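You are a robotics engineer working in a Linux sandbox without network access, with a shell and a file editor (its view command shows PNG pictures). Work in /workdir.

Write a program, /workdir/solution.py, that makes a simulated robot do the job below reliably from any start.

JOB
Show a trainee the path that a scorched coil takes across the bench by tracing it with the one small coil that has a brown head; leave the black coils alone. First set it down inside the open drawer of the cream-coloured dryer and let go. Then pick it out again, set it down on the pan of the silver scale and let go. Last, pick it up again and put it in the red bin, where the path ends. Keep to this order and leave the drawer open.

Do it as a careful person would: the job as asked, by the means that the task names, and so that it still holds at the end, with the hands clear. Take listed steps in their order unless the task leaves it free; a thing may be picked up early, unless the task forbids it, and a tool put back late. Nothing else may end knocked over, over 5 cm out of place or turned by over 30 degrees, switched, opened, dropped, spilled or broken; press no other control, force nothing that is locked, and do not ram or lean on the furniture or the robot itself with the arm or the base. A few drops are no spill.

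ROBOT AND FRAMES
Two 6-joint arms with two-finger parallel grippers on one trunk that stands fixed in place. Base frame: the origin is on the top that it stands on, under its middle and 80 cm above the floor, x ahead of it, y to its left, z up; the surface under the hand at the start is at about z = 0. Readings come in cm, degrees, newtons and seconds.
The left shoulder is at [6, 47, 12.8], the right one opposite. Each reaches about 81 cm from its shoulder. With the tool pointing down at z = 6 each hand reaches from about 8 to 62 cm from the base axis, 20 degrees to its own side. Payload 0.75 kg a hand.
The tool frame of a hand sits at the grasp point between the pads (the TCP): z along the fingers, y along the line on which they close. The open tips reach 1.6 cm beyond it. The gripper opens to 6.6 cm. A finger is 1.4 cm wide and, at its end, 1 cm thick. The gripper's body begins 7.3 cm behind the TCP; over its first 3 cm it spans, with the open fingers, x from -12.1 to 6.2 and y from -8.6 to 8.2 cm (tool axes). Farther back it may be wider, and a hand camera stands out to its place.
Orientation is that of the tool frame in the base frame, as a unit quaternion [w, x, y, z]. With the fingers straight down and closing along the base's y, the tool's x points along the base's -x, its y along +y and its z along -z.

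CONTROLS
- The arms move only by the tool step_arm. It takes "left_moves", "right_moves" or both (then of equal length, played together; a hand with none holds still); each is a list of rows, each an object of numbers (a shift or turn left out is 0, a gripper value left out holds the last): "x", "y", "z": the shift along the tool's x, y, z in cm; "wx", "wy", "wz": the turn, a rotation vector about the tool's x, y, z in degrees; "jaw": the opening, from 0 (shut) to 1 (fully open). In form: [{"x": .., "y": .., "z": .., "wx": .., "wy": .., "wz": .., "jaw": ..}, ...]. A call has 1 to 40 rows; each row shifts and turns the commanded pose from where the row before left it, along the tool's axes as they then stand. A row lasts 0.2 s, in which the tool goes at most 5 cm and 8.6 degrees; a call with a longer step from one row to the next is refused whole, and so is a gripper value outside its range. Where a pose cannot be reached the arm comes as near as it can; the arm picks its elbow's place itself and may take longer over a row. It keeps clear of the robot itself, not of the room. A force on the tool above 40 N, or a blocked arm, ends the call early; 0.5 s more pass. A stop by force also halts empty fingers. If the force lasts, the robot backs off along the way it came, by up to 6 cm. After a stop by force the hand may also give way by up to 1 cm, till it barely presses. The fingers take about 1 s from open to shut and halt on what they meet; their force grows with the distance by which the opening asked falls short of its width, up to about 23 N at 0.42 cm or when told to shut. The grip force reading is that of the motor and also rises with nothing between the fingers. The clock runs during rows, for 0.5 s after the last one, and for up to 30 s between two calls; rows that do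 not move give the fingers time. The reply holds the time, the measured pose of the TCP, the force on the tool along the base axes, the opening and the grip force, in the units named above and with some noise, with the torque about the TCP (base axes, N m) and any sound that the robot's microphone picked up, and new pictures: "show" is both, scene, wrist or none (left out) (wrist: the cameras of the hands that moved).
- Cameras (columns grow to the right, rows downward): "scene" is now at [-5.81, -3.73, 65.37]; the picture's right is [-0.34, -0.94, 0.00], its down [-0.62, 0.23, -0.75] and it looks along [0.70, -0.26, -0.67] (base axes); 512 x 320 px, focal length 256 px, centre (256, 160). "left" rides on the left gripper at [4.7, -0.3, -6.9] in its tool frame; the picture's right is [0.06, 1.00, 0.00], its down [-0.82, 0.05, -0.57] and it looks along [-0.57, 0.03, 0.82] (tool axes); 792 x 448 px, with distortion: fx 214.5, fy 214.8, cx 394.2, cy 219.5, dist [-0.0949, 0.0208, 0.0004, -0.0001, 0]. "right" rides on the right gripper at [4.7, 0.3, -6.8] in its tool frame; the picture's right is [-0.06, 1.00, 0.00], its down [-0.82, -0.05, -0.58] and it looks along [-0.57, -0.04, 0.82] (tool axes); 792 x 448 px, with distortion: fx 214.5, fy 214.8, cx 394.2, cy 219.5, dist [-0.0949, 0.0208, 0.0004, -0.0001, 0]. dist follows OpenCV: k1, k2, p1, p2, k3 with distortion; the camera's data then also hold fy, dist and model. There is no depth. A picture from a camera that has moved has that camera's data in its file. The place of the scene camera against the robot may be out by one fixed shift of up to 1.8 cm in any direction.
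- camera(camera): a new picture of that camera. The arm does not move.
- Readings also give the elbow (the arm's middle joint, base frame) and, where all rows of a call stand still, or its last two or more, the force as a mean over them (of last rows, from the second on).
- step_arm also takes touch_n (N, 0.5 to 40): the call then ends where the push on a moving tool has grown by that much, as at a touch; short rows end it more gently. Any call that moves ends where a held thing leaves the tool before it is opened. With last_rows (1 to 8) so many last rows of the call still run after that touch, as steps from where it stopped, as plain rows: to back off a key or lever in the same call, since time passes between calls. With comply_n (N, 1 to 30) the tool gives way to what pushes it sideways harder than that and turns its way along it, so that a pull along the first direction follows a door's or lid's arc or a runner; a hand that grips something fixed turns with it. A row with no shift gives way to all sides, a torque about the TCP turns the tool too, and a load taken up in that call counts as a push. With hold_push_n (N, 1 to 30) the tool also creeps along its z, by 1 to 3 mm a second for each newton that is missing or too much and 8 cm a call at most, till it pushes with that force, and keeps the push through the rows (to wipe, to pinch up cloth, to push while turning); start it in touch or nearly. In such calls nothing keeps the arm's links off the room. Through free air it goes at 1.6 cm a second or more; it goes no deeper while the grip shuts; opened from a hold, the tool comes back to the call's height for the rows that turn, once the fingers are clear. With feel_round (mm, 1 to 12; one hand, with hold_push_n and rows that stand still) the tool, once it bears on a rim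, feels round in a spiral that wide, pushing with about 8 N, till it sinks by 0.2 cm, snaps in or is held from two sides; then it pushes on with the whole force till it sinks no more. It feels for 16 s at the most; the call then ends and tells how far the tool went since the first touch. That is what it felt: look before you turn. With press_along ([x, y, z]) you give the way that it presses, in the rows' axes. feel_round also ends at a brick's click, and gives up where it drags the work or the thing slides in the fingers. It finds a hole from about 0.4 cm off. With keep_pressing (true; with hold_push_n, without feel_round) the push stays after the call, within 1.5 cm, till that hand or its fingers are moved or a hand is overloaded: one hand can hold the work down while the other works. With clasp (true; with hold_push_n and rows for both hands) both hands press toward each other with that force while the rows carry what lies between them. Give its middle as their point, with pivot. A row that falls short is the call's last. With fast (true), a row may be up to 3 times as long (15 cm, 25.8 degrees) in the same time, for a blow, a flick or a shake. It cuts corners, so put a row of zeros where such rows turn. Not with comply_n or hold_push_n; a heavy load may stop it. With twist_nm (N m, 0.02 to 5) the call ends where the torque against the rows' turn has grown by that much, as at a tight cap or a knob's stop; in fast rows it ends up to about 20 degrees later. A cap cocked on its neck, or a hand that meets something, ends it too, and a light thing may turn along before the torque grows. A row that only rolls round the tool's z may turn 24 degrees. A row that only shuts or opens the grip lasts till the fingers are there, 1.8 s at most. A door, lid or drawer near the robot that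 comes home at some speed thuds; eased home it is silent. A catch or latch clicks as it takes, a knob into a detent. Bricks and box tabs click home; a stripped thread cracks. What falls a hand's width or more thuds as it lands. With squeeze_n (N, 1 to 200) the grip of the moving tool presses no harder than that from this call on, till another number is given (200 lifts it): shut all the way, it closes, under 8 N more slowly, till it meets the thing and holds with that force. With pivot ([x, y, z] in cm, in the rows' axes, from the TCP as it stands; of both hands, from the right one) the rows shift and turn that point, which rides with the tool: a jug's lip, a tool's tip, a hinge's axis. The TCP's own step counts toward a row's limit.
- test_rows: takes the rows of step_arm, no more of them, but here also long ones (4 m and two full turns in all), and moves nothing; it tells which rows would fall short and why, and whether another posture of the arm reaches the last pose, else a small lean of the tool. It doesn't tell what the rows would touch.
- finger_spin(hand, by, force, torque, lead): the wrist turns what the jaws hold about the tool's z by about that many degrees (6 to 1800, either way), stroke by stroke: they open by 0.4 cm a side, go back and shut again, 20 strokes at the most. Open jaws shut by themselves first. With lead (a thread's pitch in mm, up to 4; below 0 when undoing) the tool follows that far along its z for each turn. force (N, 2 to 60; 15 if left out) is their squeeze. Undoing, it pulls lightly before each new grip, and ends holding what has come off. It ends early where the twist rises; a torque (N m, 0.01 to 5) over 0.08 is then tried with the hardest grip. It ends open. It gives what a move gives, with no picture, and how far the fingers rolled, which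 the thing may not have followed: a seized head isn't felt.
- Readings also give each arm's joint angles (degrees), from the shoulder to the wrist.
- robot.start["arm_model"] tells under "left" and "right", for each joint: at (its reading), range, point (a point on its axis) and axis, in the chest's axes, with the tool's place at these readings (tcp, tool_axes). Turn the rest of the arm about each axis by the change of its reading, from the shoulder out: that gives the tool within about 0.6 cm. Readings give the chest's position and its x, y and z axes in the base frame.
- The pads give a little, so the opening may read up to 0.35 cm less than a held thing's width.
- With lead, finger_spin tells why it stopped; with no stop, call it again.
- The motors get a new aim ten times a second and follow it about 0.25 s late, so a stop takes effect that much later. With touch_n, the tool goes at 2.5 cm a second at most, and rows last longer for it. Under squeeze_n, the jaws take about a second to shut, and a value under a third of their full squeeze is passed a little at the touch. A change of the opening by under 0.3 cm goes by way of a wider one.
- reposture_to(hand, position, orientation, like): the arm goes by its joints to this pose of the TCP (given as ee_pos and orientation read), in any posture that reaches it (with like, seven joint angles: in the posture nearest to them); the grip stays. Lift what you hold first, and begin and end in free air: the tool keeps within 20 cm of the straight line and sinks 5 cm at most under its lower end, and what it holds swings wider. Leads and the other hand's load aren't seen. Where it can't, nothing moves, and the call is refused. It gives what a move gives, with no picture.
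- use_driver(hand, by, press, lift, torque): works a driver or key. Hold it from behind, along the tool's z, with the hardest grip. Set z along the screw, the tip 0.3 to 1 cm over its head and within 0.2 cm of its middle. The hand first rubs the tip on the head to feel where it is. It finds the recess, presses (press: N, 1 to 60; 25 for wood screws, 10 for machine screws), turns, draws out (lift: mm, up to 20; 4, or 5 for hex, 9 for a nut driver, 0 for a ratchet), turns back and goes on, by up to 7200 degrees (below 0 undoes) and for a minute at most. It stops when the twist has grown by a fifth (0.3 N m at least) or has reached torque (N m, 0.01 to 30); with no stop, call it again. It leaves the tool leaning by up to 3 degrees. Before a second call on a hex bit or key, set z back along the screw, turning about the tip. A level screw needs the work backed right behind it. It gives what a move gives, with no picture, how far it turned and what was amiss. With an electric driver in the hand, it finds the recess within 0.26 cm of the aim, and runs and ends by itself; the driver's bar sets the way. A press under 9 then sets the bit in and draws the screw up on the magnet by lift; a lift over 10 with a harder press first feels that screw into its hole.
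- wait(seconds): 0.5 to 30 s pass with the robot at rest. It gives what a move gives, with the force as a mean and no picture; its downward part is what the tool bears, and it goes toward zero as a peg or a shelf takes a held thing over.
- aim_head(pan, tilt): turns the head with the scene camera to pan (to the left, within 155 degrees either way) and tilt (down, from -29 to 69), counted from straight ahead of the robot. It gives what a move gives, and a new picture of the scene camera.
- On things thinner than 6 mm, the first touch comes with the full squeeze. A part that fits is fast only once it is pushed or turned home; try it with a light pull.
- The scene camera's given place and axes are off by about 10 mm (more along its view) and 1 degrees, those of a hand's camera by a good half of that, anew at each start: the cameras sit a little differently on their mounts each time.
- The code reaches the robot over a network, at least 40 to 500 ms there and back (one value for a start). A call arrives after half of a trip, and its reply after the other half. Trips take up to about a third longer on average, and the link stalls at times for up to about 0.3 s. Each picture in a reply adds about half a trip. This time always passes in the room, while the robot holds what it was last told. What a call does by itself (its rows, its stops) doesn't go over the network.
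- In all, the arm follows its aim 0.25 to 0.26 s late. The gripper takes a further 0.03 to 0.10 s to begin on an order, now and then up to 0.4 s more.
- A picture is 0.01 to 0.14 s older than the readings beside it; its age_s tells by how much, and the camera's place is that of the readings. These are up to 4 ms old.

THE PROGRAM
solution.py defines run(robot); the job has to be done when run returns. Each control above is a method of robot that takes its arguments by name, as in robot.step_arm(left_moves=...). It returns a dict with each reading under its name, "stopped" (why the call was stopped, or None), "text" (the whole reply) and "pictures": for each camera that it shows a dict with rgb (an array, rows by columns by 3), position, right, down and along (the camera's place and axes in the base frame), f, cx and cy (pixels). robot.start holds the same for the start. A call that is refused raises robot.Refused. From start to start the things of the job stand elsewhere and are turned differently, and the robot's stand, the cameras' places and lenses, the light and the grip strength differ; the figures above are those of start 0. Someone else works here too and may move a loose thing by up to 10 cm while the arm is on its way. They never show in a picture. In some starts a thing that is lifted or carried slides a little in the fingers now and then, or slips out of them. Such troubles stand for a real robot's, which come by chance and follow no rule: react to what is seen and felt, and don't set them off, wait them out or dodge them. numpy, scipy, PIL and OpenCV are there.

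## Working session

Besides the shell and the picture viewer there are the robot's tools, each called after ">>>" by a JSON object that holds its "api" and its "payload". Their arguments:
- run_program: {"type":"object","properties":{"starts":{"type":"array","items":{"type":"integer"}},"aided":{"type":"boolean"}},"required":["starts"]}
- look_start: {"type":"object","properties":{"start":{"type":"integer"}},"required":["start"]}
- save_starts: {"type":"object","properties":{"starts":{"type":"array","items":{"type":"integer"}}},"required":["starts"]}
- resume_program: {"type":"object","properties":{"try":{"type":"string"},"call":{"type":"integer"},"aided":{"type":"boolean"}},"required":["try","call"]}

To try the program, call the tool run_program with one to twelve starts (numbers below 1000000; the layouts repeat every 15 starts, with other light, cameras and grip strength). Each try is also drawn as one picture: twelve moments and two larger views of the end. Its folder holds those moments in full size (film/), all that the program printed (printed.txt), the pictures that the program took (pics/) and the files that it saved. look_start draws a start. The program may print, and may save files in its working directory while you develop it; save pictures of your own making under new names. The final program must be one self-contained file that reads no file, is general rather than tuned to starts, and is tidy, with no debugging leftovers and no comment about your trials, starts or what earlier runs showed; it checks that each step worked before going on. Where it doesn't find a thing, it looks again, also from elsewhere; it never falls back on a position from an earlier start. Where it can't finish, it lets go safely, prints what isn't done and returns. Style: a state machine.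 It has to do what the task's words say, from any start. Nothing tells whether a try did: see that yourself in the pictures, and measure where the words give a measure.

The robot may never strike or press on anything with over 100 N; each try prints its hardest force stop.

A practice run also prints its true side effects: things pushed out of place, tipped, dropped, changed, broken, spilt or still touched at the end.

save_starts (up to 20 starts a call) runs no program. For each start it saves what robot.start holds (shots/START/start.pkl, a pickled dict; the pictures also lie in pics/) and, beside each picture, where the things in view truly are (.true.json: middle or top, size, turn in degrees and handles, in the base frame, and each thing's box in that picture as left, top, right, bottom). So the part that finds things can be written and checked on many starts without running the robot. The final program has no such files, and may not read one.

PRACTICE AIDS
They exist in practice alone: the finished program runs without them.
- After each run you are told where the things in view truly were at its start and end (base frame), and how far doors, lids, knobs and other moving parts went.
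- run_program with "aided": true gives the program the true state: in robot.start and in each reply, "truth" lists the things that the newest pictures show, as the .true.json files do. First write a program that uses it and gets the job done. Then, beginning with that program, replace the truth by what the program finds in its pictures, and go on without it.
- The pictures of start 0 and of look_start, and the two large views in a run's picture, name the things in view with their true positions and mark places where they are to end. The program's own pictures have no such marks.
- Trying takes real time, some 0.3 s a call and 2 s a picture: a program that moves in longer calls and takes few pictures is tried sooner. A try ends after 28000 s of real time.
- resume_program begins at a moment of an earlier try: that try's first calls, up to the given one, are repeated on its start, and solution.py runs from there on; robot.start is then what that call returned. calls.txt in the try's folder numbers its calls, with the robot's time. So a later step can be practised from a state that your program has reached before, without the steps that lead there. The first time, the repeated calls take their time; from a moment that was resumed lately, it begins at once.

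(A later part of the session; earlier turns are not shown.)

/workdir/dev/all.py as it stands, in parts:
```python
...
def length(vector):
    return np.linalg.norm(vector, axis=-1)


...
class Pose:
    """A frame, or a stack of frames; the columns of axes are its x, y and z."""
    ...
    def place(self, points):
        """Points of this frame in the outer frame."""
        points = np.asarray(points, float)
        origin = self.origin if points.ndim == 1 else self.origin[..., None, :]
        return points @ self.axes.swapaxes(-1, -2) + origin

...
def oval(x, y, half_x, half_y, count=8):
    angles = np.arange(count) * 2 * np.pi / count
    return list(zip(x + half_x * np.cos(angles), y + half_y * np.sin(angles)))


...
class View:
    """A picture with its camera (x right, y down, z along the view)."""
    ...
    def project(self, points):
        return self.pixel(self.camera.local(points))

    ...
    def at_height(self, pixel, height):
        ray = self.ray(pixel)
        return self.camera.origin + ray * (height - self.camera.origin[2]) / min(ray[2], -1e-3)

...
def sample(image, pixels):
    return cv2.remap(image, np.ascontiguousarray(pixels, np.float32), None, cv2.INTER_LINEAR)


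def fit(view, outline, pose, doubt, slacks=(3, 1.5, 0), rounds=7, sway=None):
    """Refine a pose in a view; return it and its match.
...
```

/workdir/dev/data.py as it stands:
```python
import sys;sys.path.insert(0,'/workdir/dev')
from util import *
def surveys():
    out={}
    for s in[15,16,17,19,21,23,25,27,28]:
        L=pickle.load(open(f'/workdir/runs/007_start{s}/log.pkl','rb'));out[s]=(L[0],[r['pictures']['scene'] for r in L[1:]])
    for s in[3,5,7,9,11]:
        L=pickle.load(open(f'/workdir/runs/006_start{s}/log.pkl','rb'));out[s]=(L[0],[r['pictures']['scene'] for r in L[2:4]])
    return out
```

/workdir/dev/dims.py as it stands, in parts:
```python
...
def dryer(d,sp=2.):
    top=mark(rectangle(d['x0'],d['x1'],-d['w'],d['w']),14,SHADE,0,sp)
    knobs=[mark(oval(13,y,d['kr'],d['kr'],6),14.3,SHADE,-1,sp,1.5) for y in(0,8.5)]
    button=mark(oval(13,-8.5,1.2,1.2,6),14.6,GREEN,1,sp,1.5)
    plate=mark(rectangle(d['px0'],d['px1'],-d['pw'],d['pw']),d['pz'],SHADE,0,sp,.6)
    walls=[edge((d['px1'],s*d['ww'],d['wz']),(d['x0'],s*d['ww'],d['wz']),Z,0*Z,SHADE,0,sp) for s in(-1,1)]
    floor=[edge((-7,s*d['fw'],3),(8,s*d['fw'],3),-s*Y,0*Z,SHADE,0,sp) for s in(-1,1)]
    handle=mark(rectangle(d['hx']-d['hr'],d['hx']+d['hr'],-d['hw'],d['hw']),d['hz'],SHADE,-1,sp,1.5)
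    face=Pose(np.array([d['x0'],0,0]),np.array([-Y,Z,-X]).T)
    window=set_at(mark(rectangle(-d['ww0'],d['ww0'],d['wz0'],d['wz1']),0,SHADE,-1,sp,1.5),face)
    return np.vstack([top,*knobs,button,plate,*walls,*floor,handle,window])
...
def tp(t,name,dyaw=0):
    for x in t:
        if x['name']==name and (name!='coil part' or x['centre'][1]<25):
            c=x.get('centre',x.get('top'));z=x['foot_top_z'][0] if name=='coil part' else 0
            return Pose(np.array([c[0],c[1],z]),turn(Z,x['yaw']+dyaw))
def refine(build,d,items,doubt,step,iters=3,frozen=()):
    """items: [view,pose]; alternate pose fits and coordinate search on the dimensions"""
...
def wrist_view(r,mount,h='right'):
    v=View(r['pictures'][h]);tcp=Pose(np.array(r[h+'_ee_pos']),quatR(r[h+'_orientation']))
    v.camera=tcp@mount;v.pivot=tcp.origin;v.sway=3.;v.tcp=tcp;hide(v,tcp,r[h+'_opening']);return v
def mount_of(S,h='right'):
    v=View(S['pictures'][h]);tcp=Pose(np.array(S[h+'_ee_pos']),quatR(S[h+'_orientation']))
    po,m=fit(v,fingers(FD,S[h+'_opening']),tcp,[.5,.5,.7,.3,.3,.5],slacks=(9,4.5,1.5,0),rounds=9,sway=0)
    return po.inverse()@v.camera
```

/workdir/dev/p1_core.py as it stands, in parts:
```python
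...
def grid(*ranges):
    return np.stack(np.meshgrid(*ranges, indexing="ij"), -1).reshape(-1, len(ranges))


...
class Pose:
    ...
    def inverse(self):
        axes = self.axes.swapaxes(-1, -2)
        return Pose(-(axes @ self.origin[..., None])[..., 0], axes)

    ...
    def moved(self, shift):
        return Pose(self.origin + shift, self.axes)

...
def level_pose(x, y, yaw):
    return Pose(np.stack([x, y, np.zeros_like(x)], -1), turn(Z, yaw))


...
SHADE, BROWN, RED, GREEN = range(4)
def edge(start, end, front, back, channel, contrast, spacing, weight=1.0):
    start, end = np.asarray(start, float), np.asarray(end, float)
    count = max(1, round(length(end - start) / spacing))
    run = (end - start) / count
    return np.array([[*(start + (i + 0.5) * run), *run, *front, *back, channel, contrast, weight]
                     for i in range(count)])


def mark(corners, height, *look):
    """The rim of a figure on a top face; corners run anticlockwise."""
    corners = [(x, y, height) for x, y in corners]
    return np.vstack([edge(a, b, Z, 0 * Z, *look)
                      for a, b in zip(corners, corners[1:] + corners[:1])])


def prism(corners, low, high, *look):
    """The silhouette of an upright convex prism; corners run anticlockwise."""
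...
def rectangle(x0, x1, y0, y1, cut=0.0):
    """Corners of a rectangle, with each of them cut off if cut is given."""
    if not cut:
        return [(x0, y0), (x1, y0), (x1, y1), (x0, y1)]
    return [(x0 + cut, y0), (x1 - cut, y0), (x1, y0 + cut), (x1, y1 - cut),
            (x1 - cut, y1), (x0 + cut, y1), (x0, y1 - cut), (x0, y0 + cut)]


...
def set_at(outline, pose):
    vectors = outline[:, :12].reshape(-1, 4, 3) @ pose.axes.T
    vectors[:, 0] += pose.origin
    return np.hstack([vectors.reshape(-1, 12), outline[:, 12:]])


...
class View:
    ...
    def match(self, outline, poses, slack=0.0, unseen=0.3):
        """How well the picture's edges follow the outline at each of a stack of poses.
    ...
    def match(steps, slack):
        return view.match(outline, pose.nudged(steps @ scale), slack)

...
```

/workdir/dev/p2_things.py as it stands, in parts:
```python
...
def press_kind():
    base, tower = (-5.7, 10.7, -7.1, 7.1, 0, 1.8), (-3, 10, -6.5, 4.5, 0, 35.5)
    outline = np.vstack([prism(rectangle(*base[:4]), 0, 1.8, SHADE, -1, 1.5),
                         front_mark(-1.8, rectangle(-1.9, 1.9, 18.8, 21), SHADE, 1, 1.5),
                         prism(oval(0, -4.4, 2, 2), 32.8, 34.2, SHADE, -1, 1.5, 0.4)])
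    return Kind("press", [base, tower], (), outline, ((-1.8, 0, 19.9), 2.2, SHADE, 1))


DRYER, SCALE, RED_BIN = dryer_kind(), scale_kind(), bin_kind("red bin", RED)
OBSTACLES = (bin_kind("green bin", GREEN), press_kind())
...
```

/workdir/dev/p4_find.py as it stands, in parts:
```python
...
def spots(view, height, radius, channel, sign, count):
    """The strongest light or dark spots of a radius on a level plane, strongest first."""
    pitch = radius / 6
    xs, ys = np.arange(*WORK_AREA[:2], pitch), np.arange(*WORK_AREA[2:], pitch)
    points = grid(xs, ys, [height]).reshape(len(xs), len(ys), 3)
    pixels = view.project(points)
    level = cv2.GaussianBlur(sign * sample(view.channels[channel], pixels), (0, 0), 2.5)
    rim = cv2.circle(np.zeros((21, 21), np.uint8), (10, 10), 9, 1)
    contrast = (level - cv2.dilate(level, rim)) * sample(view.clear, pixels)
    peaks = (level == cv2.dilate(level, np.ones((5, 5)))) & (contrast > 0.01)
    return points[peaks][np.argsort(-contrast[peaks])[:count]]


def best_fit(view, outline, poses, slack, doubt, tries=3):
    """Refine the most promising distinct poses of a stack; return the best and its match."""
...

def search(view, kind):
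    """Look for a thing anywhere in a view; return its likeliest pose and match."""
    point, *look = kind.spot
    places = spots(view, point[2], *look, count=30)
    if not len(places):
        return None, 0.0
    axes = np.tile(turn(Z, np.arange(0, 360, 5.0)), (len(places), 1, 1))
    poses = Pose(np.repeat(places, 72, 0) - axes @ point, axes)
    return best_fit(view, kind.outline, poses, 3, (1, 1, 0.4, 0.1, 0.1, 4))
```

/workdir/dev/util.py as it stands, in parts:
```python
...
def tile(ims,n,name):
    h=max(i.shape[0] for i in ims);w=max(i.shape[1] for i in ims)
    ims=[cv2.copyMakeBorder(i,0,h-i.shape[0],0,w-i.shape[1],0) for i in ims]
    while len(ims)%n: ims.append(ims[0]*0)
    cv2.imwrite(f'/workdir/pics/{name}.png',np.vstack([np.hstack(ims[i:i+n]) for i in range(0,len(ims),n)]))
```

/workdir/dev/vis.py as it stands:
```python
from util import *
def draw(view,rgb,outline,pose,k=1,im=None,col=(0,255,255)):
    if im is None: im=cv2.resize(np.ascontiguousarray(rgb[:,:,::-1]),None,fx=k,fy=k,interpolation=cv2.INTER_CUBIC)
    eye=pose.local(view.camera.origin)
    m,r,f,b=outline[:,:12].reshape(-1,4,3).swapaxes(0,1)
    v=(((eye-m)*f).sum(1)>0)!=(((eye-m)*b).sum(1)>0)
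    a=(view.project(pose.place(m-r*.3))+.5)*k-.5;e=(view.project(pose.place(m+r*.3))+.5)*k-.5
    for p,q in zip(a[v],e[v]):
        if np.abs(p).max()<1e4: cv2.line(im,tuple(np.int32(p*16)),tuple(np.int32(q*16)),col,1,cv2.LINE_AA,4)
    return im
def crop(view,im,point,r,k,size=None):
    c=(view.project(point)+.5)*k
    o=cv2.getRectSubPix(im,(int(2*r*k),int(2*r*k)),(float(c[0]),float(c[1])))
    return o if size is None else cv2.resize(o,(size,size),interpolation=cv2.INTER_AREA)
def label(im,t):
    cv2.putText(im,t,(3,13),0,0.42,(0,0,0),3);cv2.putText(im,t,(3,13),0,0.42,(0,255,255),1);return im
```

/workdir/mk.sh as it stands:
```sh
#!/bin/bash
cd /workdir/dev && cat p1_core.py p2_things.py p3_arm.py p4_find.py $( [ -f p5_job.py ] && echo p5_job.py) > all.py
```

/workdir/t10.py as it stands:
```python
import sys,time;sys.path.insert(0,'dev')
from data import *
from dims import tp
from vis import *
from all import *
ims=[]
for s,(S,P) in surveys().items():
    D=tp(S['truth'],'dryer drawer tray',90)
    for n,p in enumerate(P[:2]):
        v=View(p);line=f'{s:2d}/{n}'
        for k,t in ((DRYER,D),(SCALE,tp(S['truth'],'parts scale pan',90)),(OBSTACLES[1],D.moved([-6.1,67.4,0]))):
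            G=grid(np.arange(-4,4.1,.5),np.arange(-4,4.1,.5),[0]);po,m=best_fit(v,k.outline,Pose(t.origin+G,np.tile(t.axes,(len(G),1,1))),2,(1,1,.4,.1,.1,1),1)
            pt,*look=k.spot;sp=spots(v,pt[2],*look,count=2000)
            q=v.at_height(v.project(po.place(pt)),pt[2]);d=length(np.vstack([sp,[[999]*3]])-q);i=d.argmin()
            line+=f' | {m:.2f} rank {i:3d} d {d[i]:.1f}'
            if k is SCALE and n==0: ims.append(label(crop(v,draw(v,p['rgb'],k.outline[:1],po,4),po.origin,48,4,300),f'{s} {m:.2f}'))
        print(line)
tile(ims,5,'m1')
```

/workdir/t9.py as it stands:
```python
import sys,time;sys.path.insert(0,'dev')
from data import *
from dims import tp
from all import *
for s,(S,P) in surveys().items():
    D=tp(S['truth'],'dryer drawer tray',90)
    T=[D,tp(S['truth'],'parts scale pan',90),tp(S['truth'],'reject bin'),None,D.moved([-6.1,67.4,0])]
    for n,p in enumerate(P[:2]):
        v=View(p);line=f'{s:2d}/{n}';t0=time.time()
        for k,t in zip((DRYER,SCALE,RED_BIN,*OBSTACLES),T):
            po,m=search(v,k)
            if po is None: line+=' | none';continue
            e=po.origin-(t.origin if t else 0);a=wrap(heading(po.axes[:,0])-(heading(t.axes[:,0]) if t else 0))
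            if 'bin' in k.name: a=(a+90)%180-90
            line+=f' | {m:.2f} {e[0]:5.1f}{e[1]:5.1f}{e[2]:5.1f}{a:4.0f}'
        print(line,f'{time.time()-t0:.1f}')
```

```bash
cd /workdir && cat > dev/ed.py <<'E'
def sub(f,a,b,n=1):
    f='/workdir/dev/'+f;s=open(f).read();assert s.count(a)>=1,(f,a);assert n==0 or s.count(a)==n,(f,a,s.count(a));open(f,'w').write(s.replace(a,b))
def between(f,a,b,new):
    f='/workdir/dev/'+f;s=open(f).read();i=s.index(a);j=s.index(b,i) if b else len(s);open(f,'w').write(s[:i]+new+s[j:])
E
PYTHONPATH=dev python - <<'E'
from ed import *
sub('p2_things.py',"((-1.8, 0, 19.9), 2.2, SHADE, 1)","((3, 0, 1.8), 11, GREEN, -1)")
sub('p2_things.py',"prism(rectangle(*base[:4]), 0, 1.8, SHADE, -1, 1.5),","prism(rectangle(*base[:4]), 0, 1.8, GREEN, -1, 1.5),")
between('p4_find.py','def search',None,'''def search(view, kind):
    """Look for a thing anywhere in a view; return its likeliest pose and match."""
    point, radius, *look = kind.spot
    places = spots(view, point[2], radius, *look, count=6)
    if not len(places):
        return None, 0.0
    offsets = np.linspace(-1, 1, 5) * radius / 3
    which, x, y, yaw = grid(range(len(places)), offsets, offsets, range(0, 360, 6)).T
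    poses = level_pose(x, y, yaw)
    poses = poses.moved(places[which.astype(int)] - poses.axes @ point)
    return best_fit(view, kind.outline, poses, 3, (1, 1, 0.4, 0.1, 0.1, 4))
''')
E
./mk.sh; python t10.py | cut -c55-| tr '\n' ' '; python t9.py
```

```text
6 rank   0 d 22.7 9 rank   0 d 23.1 0 rank   3 d 4.2 0 rank   3 d 6.1 3 rank   3 d 6.2 2 rank   4 d 3.4 6 rank   4 d 4.5 8 rank   4 d 3.7 6 rank   4 d 14.3 5 rank   5 d 3.8 0 rank   0 d 16.5 8 rank   1 d 16.8 3 rank   5 d 14.5 6 rank   1 d 28.0 1 rank   0 d 21.7 9 rank   1 d 21.0 3 rank   3 d 5.9 3 rank   4 d 2.6 1 rank   0 d 20.7 1 rank   1 d 21.8 1 rank   0 d 17.8 9 rank   1 d 15.9 6 rank   0 d 17.7 3 rank   0 d 16.9 6 rank   0 d 28.5 3 rank   0 d 28.7 1 rank   0 d 20.0 9 rank   0 d 20.4 15/0 | 0.44   1.0  2.5 -0.5   1 | 0.48   0.3  1.7 -0.5   1 | 0.75   1.6  1.5 -1.4   1 | 0.62  75.7  1.4 -1.8  90 | 0.33  22.7-18.4 -1.1 130 9.9
15/1 | 0.42   1.0  3.2 -1.1  -2 | 0.51   0.3  2.8 -0.9  -0 | 0.76   0.7  2.4 -1.0  -0 | 0.68  73.5  2.5 -0.4  90 | 0.33  22.1-17.4 -1.2 130 8.8
16/0 | 0.49   0.6 -0.1 -1.0   1 | 0.49  -0.2  0.4 -0.4   0 | 0.78   0.2  0.2 -0.6  -0 | 0.76  46.8  0.2 -0.7 -89 | 0.30   0.6 -0.3 -1.0  -1 8.4
16/1 | 0.43  -0.8  1.8  0.2  -0 | 0.51  -0.2  1.0 -0.3  -1 | 0.79   0.1  0.8 -0.6  -0 | 0.76  46.8  0.8 -0.8 -89 | 0.28  -8.1-25.2  0.0 -30 6.1
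17/0 | 0.46  -2.8  1.0 -0.3  -1 | 0.54  -1.4 -0.4 -1.6  -2 | 0.74  -1.0 -0.2 -0.9  -0 | 0.76  50.3 -1.0 -1.7  90 | 0.27  42.7 25.0 -0.1  92 7.9
17/1 | 0.47  -1.0  0.5 -0.8  -2 | 0.47  -1.1  0.5 -0.5   1 | 0.74  -0.3  0.2 -0.9  -1 | 0.76  51.3 -0.6 -1.7  89 | 0.23 -25.2-61.6  0.5 175 7.6
19/0 | 0.46   0.7  2.0 -0.2  -2 | 0.63   1.0  1.1 -0.6  -1 | 0.76   1.2  1.0 -0.3   0 | 0.78  48.2 16.3 -1.0 -90 | 0.36   2.1  1.2 -1.0   1 8.7
19/1 | 0.47  -0.4  2.9 -0.3  -1 | 0.54   0.4  1.9 -0.9  -1 | 0.73   0.8  1.6 -0.6   0 | 0.77  47.2 16.8 -1.4 -90 | 0.26   0.7  0.5  0.0  -3 8.3
21/0 | 0.48   1.1 -0.1  0.0   1 | 0.53   0.0 -0.0 -0.1   1 | 0.67   0.8 -0.2 -0.6  -0 | 0.59  71.1  0.1 -1.1 -89 | 0.38  28.0-27.0 -0.0 115 7.1
21/1 | 0.50   1.5 -0.6 -0.2   1 | 0.51   0.3  0.1 -0.0   1 | 0.66   0.6 -0.1 -0.3  -0 | 0.50  73.5  0.0  0.2 -89 | 0.34  27.9-26.9  0.4 115 8.3
23/0 | 0.48   0.4  2.9  1.4  -1 | 0.54   1.1  1.6  0.0   0 | 0.78   1.3  1.5 -0.8   0 | 0.79  54.0  1.8 -1.2 -89 | 0.22  -3.6 -9.9 -1.1-100 7.2
23/1 | 0.41   0.7  2.7  0.4  -3 | 0.51   0.7  2.2  0.3   1 | 0.76   0.9  1.8 -0.6   1 | 0.78  52.9  1.9 -0.3  90 | 0.25  -9.6-12.0 -0.6 -10 8.0
25/0 | 0.48   0.8  1.8  0.0  -1 | 0.58   0.7  1.4 -0.2   1 | 0.79   1.0  1.2 -0.6   0 | 0.78  39.4 16.2 -0.2 -90 | 0.27 -12.1-19.3 -0.4-178 6.7
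25/1 | 0.45   0.8  2.4 -1.3   0 | 0.51   0.1  2.4 -0.5  -0 | 0.78   0.4  2.3 -0.8   1 | 0.77  38.9 17.4 -1.0 -90 | 0.29  -0.7-107.6  0.9 119 6.9
27/0 | 0.47  -0.6 -0.1  1.4  -2 | 0.43  -1.0 -0.9  0.6   1 | 0.76  -0.7 -0.9 -0.3   2 | 0.76  39.5 -0.9 -0.0 -89 | 0.27 -13.7-11.8 -0.6-106 5.0
27/1 | 0.45   0.4 -1.7  0.7   1 | 0.46  -0.5 -0.5  0.7   1 | 0.74  -0.1 -0.8 -0.3   1 | 0.75  39.7 -0.6  0.6 -90 | 0.26 -13.0-11.8 -0.6-108 5.2
28/0 | 0.48  -0.2  1.0  0.3  -1 | 0.49  -0.9  0.8  0.3  -0 | 0.78  -0.4  0.7  0.0  -0 | 0.72  44.7  0.8  0.0 -89 | 0.33  -3.4-27.0 -1.2  93 6.2
28/1 | 0.50  -0.4  0.3 -0.1   1 | 0.47  -0.9  0.7 -0.1   0 | 0.76  -0.7  0.6 -0.0  -0 | 0.71  44.2  0.7 -0.2 -90 | 0.33  -0.4  1.1 -0.2   2 5.1
 3/0 | 0.47  -1.8  0.0  0.5  -1 | 0.51  -2.2 -0.1  0.1   1 | 0.79  -1.7  0.2 -0.2   0 | 0.68  70.4  0.3 -1.0 -90 | 0.30  21.4 -9.9 -0.1-117 6.4
 3/1 | 0.49  -1.7 -1.0  0.9   0 | 0.49  -1.7 -0.8 -0.0  -0 | 0.78  -1.6 -0.5 -0.1   1 | 0.71  71.5 -0.5 -1.7 -90 | 0.34  21.1-10.8  0.4-116 7.6
 5/0 | 0.44  -3.3 -0.1 -0.3  -1 | 0.55  -3.0 -0.8 -0.8  -1 | 0.75  -2.4 -0.7 -0.8  -0 | 0.78  52.9  3.7 -1.5  89 | 0.29  40.0 33.2 -0.0  -5 5.2
 5/1 | 0.50  -2.1 -1.7 -0.5   0 | 0.52  -2.4 -1.3 -0.5  -1 | 0.73  -2.0 -1.3 -0.4  -0 | 0.77  53.3  3.1 -1.2  90 | 0.25  -7.9-14.1  0.2-175 4.9
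 7/0 | 0.40  -1.1  0.3  1.5   1 | 0.53  -0.8  0.7  0.9  -0 | 0.78  -0.4  1.0  0.6  -0 | 0.59  56.1  9.0 -0.1 -90 | 0.26 -32.5 -9.8 -0.1 -90 5.3
 7/1 | 0.39  27.1 92.0 -0.1 180 | 0.51  -0.6 -0.7  0.8  -1 | 0.74  -0.6 -0.3  0.8   0 | 0.69  55.6  7.8  0.1  89 | 0.25 -31.7-68.5  0.5 -77 4.8
 9/0 | 0.45  -0.7 -0.6  1.0  -2 | 0.48  -1.7 -0.8  0.6   1 | 0.71  -1.0 -0.5 -0.0   1 | 0.48  73.8 -0.3 -0.8 -88 | 0.33  26.9-14.7 -0.3  10 6.1
 9/1 | 0.44   0.1 -3.1  0.7   1 | 0.44  -0.8 -1.8  0.8   1 | 0.69   0.8 -1.4 -1.1   2 | 0.47  74.8 -1.4 -0.6 -90 | 0.31  30.8-13.5 -0.3 -83 4.6
11/0 | 0.44  -0.0  0.2  0.4   1 | 0.47  -0.8  0.8  0.2   2 | 0.75  -0.3  0.8 -0.3   0 | 0.53  62.7 -4.1 -1.0 -90 | 0.34  19.7-11.5 -0.4 -95 5.3
11/1 | 0.42  -0.3 -0.8  0.3  -1 | 0.51  -1.0  0.1  0.1   1 | 0.74  -0.2  0.3 -1.2   2 | 0.53  61.9 -4.8 -0.7 -88 | 0.35  18.9-12.3 -0.3 -92 4.9
```

```bash
cd /workdir && PYTHONPATH=dev python - <<'E'
from ed import *
sub('p2_things.py',"((3, 0, 1.8), 11, GREEN, -1)","((-1.8, 0, 19.9), 2.2, SHADE, 1)")
sub('p2_things.py',"prism(rectangle(*base[:4]), 0, 1.8, GREEN, -1, 1.5),","prism(rectangle(*base[:4]), 0, 1.8, SHADE, -1, 1.5),")
sub('p4_find.py','''    rim = cv2.circle(np.zeros((21, 21), np.uint8), (10, 10), 9, 1)
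    contrast = (level - cv2.dilate(level, rim)) * sample(view.clear, pixels)
''','''    rim = [np.roll(level, shift, (0, 1)) for shift in np.int32(np.round(oval(0, 0, 9, 9, 12)))]
    contrast = (level - np.sort(rim, 0)[-4]) * sample(view.clear, pixels)
''')
E
./mk.sh; cat > t10.py <<'E'
import sys,time;sys.path.insert(0,'dev')
from data import *
from dims import tp
from all import *
opts={'dry':(DRYER,DRYER.spot),'scale':(SCALE,SCALE.spot),'label':(OBSTACLES[1],OBSTACLES[1].spot),'label1.6':(OBSTACLES[1],((-1.8,0,19.9),1.6,SHADE,1)),'base':(OBSTACLES[1],((2.5,0,1.8),9,SHADE,-1)),'base7':(OBSTACLES[1],((1,0,1.8),7,SHADE,-1)),'ball':(OBSTACLES[1],((0,-4.4,33.5),2.6,SHADE,-1))}
res={k:[] for k in opts}
for s,(S,P) in surveys().items():
    D=tp(S['truth'],'dryer drawer tray',90)
    for n,p in enumerate(P[:2]):
        v=View(p);F={}
        for k,t in ((DRYER,D),(SCALE,tp(S['truth'],'parts scale pan',90)),(OBSTACLES[1],D.moved([-6.1,67.4,0]))):
            G=grid(np.arange(-4,4.1,.5),np.arange(-4,4.1,.5),[0]);F[k],m=best_fit(v,k.outline,Pose(t.origin+G,np.tile(t.axes,(len(G),1,1))),2,(1,1,.4,.1,.1,1),1)
        for name,(k,(pt,*look)) in opts.items():
            sp=spots(v,pt[2],*look,count=2000)
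            q=v.at_height(v.project(F[k].place(pt)),pt[2]);d=length(np.vstack([sp,[[999]*3]])-q);i=d.argmin();res[name].append(f'{i}/{d[i]:.1f}')
for k,v in res.items(): print(k,' '.join(v))
E
python t10.py
```

```text
dry 0/0.2 0/0.7 0/0.1 1/0.7 0/0.5 0/0.7 0/0.1 0/0.7 0/0.2 0/0.5 1/0.2 0/0.5 0/0.1 0/0.1 0/0.2 0/0.3 0/0.2 0/0.5 0/0.6 0/0.5 0/0.4 0/0.9 0/0.1 0/0.2 0/0.5 0/1.0 0/0.8 1/0.6
scale 3/0.3 3/0.4 2/0.5 0/1.2 3/0.3 1/0.2 3/0.3 2/0.3 3/1.0 4/0.6 5/0.7 3/0.9 2/0.2 2/0.2 2/0.6 1/0.6 4/0.9 3/0.4 4/0.4 5/0.5 5/0.5 2/0.5 2/0.9 1/0.5 3/0.9 4/0.7 6/1.5 6/1.4
label 27/0.6 30/0.9 19/0.3 31/1.7 30/0.5 46/1.7 9/0.5 10/0.3 12/0.3 21/0.5 16/0.2 28/1.3 52/2.3 11/0.3 14/0.1 14/0.6 10/0.1 13/0.4 15/0.0 40/1.8 30/0.9 72/0.4 13/0.1 23/1.0 14/0.3 10/0.6 29/1.0 61/3.0
label1.6 39/0.6 50/1.1 25/0.6 62/1.7 39/0.7 93/0.7 14/0.2 23/0.5 21/0.7 35/0.7 38/0.5 69/1.4 13/1.5 26/0.3 20/0.4 19/0.2 16/0.5 24/0.2 34/0.2 57/1.8 53/1.2 51/0.5 20/0.2 33/1.2 16/0.5 23/0.4 70/1.8 89/1.1
base 3/1.1 0/1.7 4/2.2 1/2.0 5/1.3 2/2.3 1/1.5 6/1.1 3/1.7 1/1.7 5/1.2 0/1.6 2/1.5 2/2.0 4/1.4 4/0.5 2/2.0 1/0.9 3/0.7 2/2.2 2/1.1 4/1.0 2/27.6 2/1.8 6/2.0 8/1.2 3/2.2 4/1.1
base7 2/3.7 0/3.9 3/3.3 0/2.0 6/2.9 3/1.9 1/2.2 3/1.7 2/2.9 0/2.9 1/3.4 0/3.7 1/2.3 4/2.5 3/2.9 2/2.1 2/3.3 0/3.5 1/2.4 4/3.7 2/2.6 7/3.0 6/1.8 2/1.9 3/2.4 2/3.7 5/1.4 2/2.3
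ball 33/11.0 17/4.5 23/10.5 38/7.7 46/4.4 54/4.5 54/14.2 35/2.7 31/2.5 17/0.9 30/11.2 31/4.2 40/17.2 24/3.0 44/4.2 20/1.4 42/4.9 50/0.7 48/10.7 42/4.1 56/4.9 27/0.8 31/11.6 20/4.5 48/4.8 39/0.4 47/4.4 16/0.6
```

```bash
cd /workdir && PYTHONPATH=dev python - <<'E'
from ed import *
sub('p2_things.py',"((-1.8, 0, 19.9), 2.2, SHADE, 1)","((2.5, 0, 1.8), 9, SHADE, -1)")
sub('p4_find.py',"count=6","count=12")
sub('p4_find.py',"offsets = np.linspace(-1, 1, 5) * radius / 3","offsets = np.array([-1, 0, 1]) * radius / 4.5")
E
./mk.sh; cat > t10.py <<'E'
import sys,time;sys.path.insert(0,'dev')
from data import *
from dims import tp,wrist_view,mount_of
from vis import *
from all import *
ims=[]
for s,n in[(15,0),(23,1),(9,1),(7,0)]:
    S,P=surveys()[s];v=View(P[n]);po,m=search(v,DRYER)
    ims.append(label(crop(v,draw(v,P[n]['rgb'],DRYER.outline,po,4),po.place([8,0,7]),70,4,400),f'{s} {m:.2f}'))
L=pickle.load(open('runs/006_start7/log.pkl','rb'));mo=mount_of(L[0])
for n in(1,4,5,6):
    v=wrist_view(L[n],mo);po,m=fit(v,DRYER.outline,tp(L[0]['truth'],'dryer drawer tray',90),[.7]*3+[.1]*3,(9,4.5,1.5,0))
    ims.append(label(crop(v,draw(v,L[n]['pictures']['right']['rgb'],DRYER.outline,po,2),po.place([6,0,7]),190,2,400),f'{n} {m:.2f}'))
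tile(ims,4,'m1')
E
python t10.py
```

```text
(no output)
```

View /workdir/pics/m1.png

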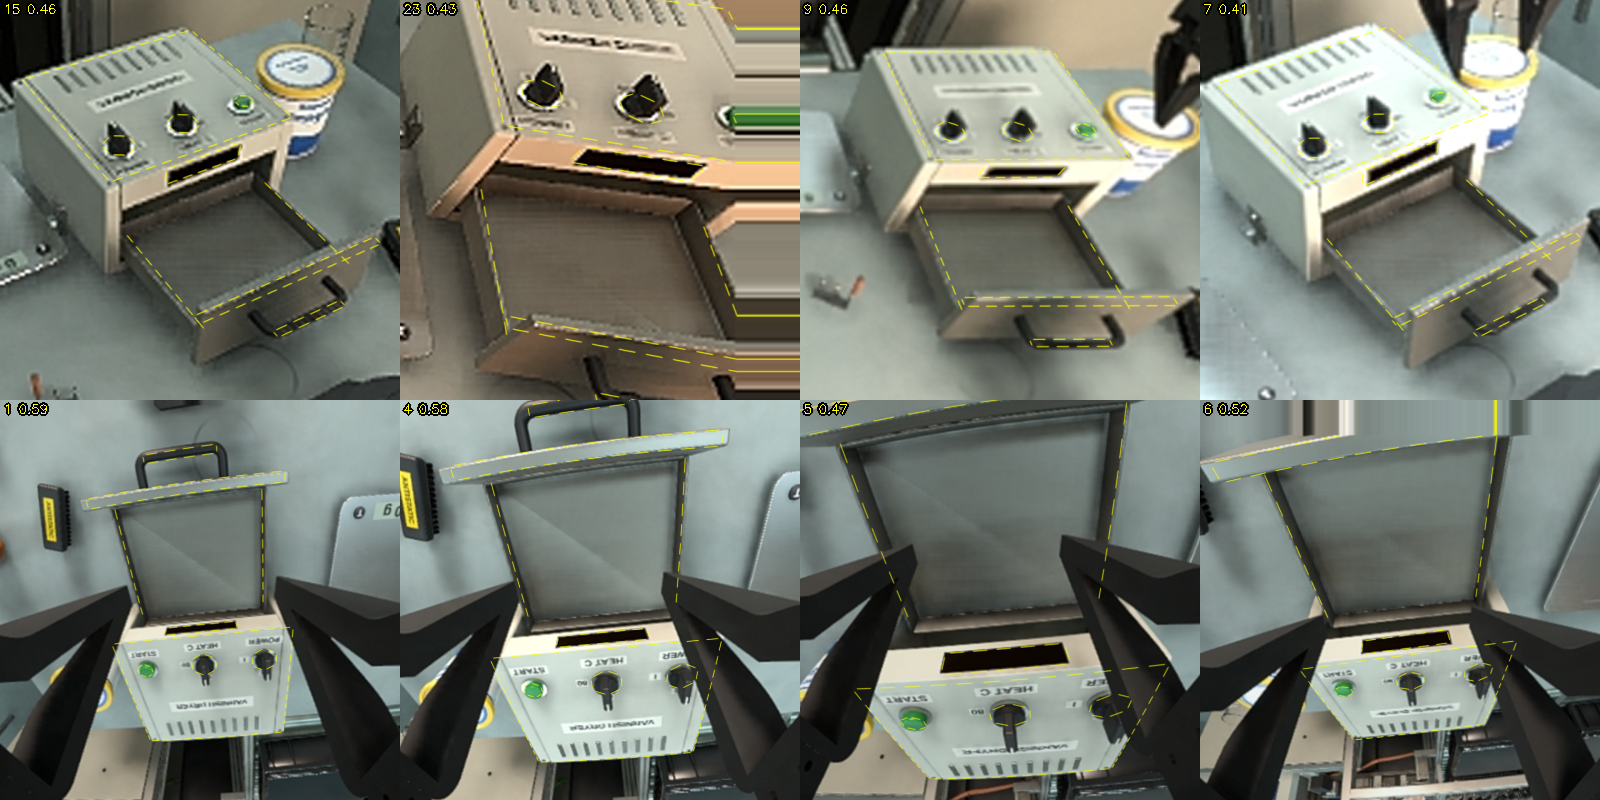

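```bash
cd /workdir && cat > t11.py <<'E'
import sys,time;sys.path.insert(0,'dev')
from data import *
from dims import *
D2=dict(x0=8.4,x1=30,w=12.2,kr=1.5,kz=15.3,px0=-9.5,px1=-8.5,pw=12.6,pz=10,pz0=1.2,ww=10.4,wz=5.7,hx=-12.9,hw=4.5,hr=.5,hz=6.75,ww0=5.04,wz0=10.9,wz1=13.05,fw=10.6,fx1=9.5,oz=9.3,ow=10.8,gr=1.2,gz=14.6)
def fm(x,c,*look): return set_at(mark(c,0,*look),Pose(x*X,np.array([-Y,Z,-X]).T))
def dryer2(d,sp=2.):
    top=mark(rectangle(d['x0'],d['x1'],-d['w'],d['w']),14,SHADE,0,sp)
    knobs=[prism(oval(13,y,d['kr'],d['kr'],6),14.3,d['kz'],SHADE,-1,sp,1.5) for y in(0,8.5)]
    button=mark(oval(13,-8.5,d['gr'],d['gr'],6),d['gz'],GREEN,1,sp,2)
    plate=prism(rectangle(d['px0'],d['px1'],-d['pw'],d['pw']),d['pz0'],d['pz'],SHADE,0,sp,.6)
    walls=[edge((-7,s*d['ww'],d['wz']),(d['x0'],s*d['ww'],d['wz']),Z,0*Z,SHADE,0,sp,.6) for s in(-1,1)]
    floor=[edge((-7*s+1,-s*d['fw'],3),(7*s+1,-s*d['fw'],3),s*Y+0.0*Z,0*Z,SHADE,1,sp) for s in(-1,1)]+[edge((d['fx1'],-8,3),(d['fx1'],8,3),Z,0*Z,SHADE,0,sp,.6)]
    handle=mark(rectangle(d['hx']-d['hr'],d['hx']+d['hr'],-d['hw'],d['hw']),d['hz'],SHADE,-1,sp,1.5)
    window=fm(d['x0'],rectangle(-d['ww0'],d['ww0'],d['wz0'],d['wz1']),SHADE,-1,sp,1.5)
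    lintel=edge((d['x0'],-d['ow'],d['oz']),(d['x0'],d['ow'],d['oz']),-X,0*Z,SHADE,-1,sp)
    return np.vstack([top,*knobs,button,plate,*walls,*floor,handle,window,lintel])
if __name__=='__main__':
    items=[]
    for s,(S,P) in surveys().items():
        for t in S['truth']:
            if t['name']=='dryer drawer' and s==19: print(t)
        T=tp(S['truth'],'dryer drawer tray',90);v=View(P[0]);v.rgb=P[0]['rgb'];v.r=70
        items.append([v,T,T])
    for s in[3,5,7,9,11]:
        L=pickle.load(open(f'runs/006_start{s}/log.pkl','rb'));m=mount_of(L[0]);T=tp(L[0]['truth'],'dryer drawer tray',90)
        for n in[1,6,8,12]:
            v=wrist_view(L[n],m);v.rgb=L[n]['pictures']['right']['rgb'];v.r=190;items.append([v,T,T])
    refine(dryer2,D2,items,[.9]*3+[.1]*3,1.0,6,frozen=('ow',))
    print(np.array([np.r_[(T@p.inverse()@v.tcp).origin-v.tcp.origin] for v,p,T in items[14:]]).mean(0),np.array([p.origin-T.origin for v,p,T in items[:14]]).mean(0))
    tile([crop(v,draw(v,v.rgb,dryer2(D2),p,4 if v.r<100 else 2),p.place([6,0,7]),v.r,4 if v.r<100 else 2,400) for v,p,T in items[0:8:2]+items[22:26]],4,'m1')
E
python t11.py
```

```text
{'name': 'dryer drawer', 'centre': [30.5, -34.0, 4.9], 'handles': [[22.1, -34.0, 6.8]], 'moves': 'slides', 'axis': [-1.0, 0.0, 0.0], 'now': 16.0, 'shut_open': [0.0, 16.0]}
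0 [0.47 0.46 0.44 0.47 0.52 0.49 0.5  0.5  0.51 0.51 0.52 0.41 0.48 0.51 0.52 0.44 0.39 0.44 0.45 0.48 0.42 0.46 0.54 0.48 0.42 0.46 0.54 0.47 0.44 0.44 0.51 0.42 0.43
 0.44] 0.509
1 [0.54 0.57 0.52 0.56 0.55 0.56 0.56 0.51 0.55 0.53 0.54 0.46 0.52 0.5  0.65 0.55 0.56 0.58 0.55 0.56 0.56 0.59 0.61 0.56 0.54 0.45 0.65 0.58 0.56 0.54 0.6  0.54 0.56
 0.55] 0.563
2 [0.58 0.61 0.58 0.59 0.59 0.6  0.61 0.58 0.61 0.59 0.59 0.52 0.57 0.53 0.66 0.53 0.57 0.58 0.55 0.56 0.58 0.6  0.65 0.57 0.54 0.46 0.67 0.56 0.57 0.55 0.63 0.55 0.57
 0.56] 0.578
3 [0.58 0.61 0.58 0.59 0.6  0.6  0.61 0.58 0.61 0.59 0.59 0.53 0.58 0.55 0.67 0.53 0.57 0.58 0.57 0.57 0.58 0.6  0.65 0.57 0.54 0.46 0.67 0.56 0.57 0.55 0.63 0.55 0.57
 0.56] 0.583
4 [0.61 0.64 0.59 0.59 0.6  0.63 0.61 0.59 0.62 0.61 0.59 0.57 0.58 0.57 0.66 0.57 0.58 0.6  0.58 0.58 0.58 0.6  0.66 0.58 0.55 0.51 0.68 0.57 0.57 0.57 0.63 0.56 0.58
 0.57] 0.594
5 [0.61 0.64 0.59 0.59 0.6  0.63 0.62 0.59 0.62 0.62 0.59 0.57 0.58 0.57 0.66 0.57 0.58 0.6  0.58 0.58 0.58 0.61 0.66 0.58 0.55 0.53 0.68 0.57 0.58 0.57 0.63 0.56 0.59
 0.57] 0.597
{'x0': 8.4, 'x1': 31.1, 'w': 12.7, 'kr': 1.5, 'kz': 15.05, 'px0': -9.5, 'px1': -8.5, 'pw': 10.85, 'pz': 9.5, 'pz0': 0.95, 'ww': 10.5, 'wz': 5.35, 'hx': -12.9, 'hw': 4.5, 'hr': 0.5, 'hz': 6.75, 'ww0': 5.04, 'wz0': 10.9, 'wz1': 13.05, 'fw': 10.35, 'fx1': 11.25, 'oz': 10.05, 'ow': 10.8, 'gr': 0.05, 'gz': 15.85}
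[ 0.11 -0.03  0.5 ] [-0.45  0.47  0.  ]
```

View /workdir/pics/m1.png

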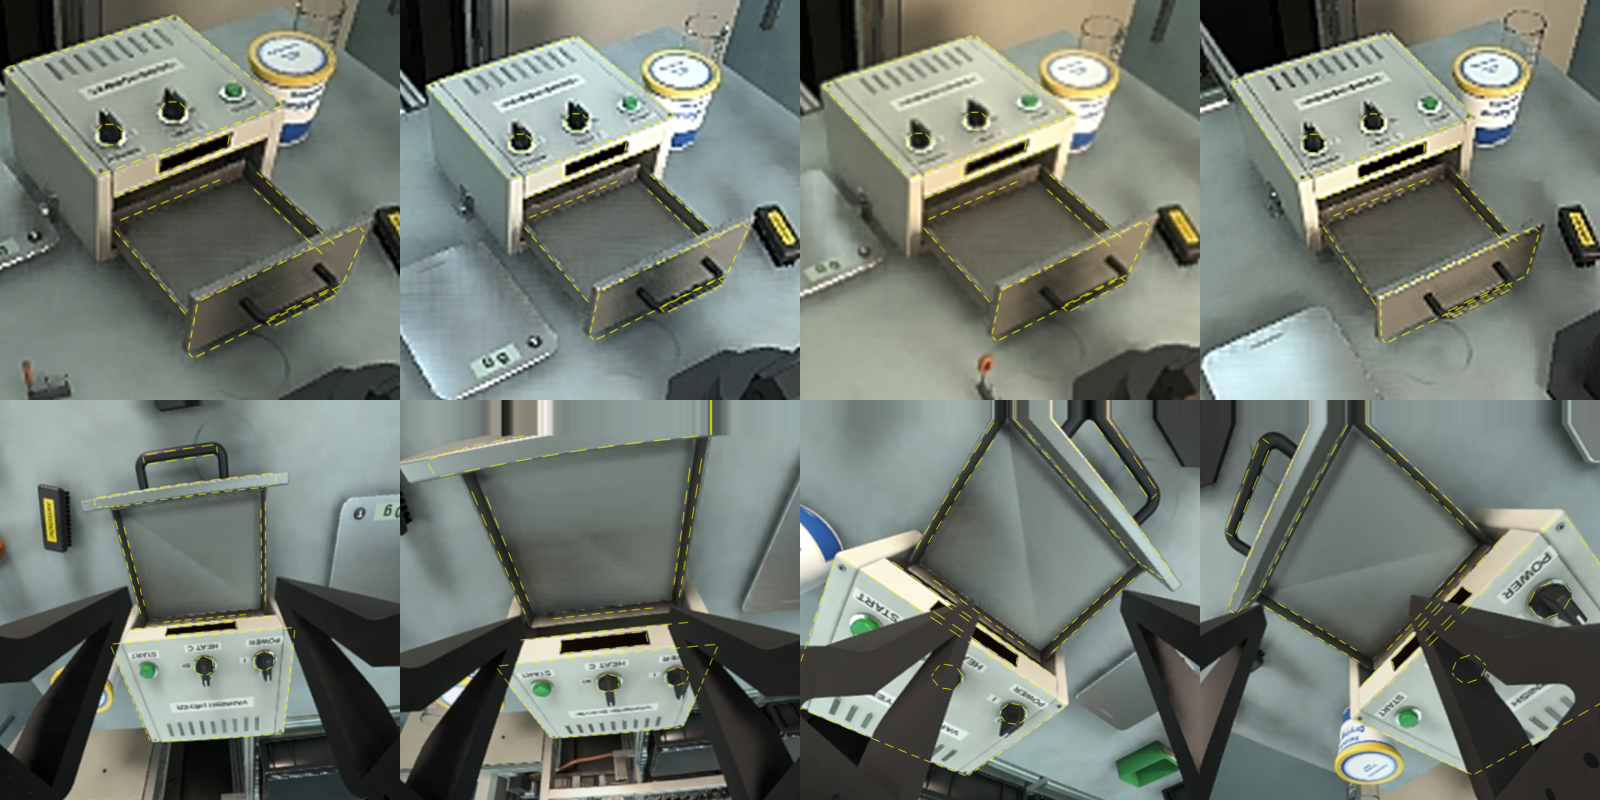

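```bash
cd /workdir && cat > t12.py <<'E'
import sys,time;sys.path.insert(0,'dev')
from data import *
from dims import *
from t11 import *
L=pickle.load(open('runs/006_start3/log.pkl','rb'));m=mount_of(L[0]);T=tp(L[0]['truth'],'dryer drawer tray',90)
ims=[]
for n in(1,8,12,21):
    rgb=np.uint8(255*(L[n]['pictures']['right']['rgb']/255)**.7)
    im=np.ascontiguousarray(rgb[:,:,::-1]);ims.append(label(im,str(n)))
tile(ims,2,'m1')
E
python t12.py
```

```text
(no output)
```

View /workdir/pics/m1.png

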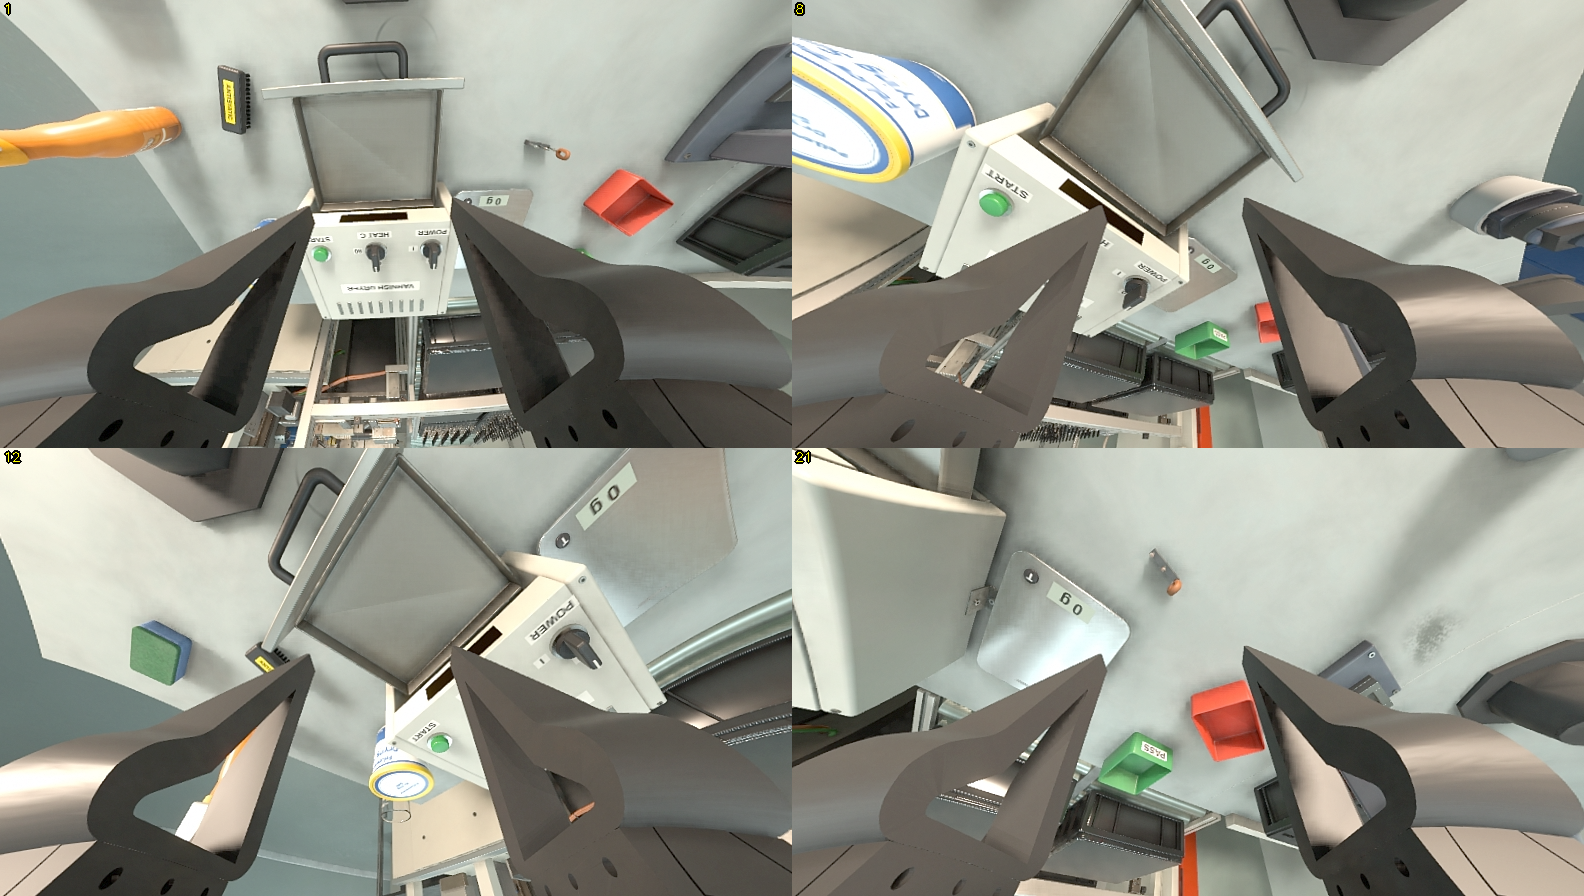

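```bash
cd /workdir && python - <<'E'
s=open('t11.py').read()
s=s.replace("plate=prism(rectangle(d['px0'],d['px1'],-d['pw'],d['pw']),d['pz0'],d['pz'],SHADE,0,sp,.6)","plate=mark(rectangle(d['px0'],d['px1'],-d['pw'],d['pw']),d['pz'],SHADE,0,sp,.6)")
s=s.replace("pw=12.6,pz=10,","pw=12.4,pz=9.7,").replace("x1=30,w=12.2,kr=1.5,kz=15.3","x1=30.5,w=12.5,kr=1.5,kz=15.2").replace("fw=10.6,fx1=9.5,oz=9.3","fw=10.2,fx1=10.5,oz=10").replace("gz=14.6","gz=15")
s=s.replace("frozen=('ow',)","frozen=('ow','gr','pz0','pw')").replace("[.9]*3+[.1]*3,1.0,6","[.9]*3+[.1]*3,.6,5")
open('t11.py','w').write(s)
E
python t11.py | tail -4
```

```text
4 [0.61 0.62 0.6  0.62 0.61 0.63 0.63 0.58 0.62 0.61 0.6  0.58 0.58 0.58 0.67 0.61 0.59 0.59 0.59 0.58 0.58 0.61 0.66 0.59 0.54 0.54 0.68 0.61 0.58 0.57 0.63 0.58 0.59
 0.57] 0.604
{'x0': 8.4, 'x1': 31.31, 'w': 12.71, 'kr': 1.44, 'kz': 15.2, 'px0': -9.5, 'px1': -8.35, 'pw': 12.4, 'pz': 10.21, 'pz0': 1.2, 'ww': 10.46, 'wz': 5.43, 'hx': -12.9, 'hw': 4.5, 'hr': 0.44, 'hz': 6.75, 'ww0': 4.98, 'wz0': 10.9, 'wz1': 13.05, 'fw': 10.29, 'fx1': 11.34, 'oz': 10.06, 'ow': 10.8, 'gr': 1.2, 'gz': 15.0}
[ 0.1  -0.07  0.41] [-0.16  0.36 -0.28]
```

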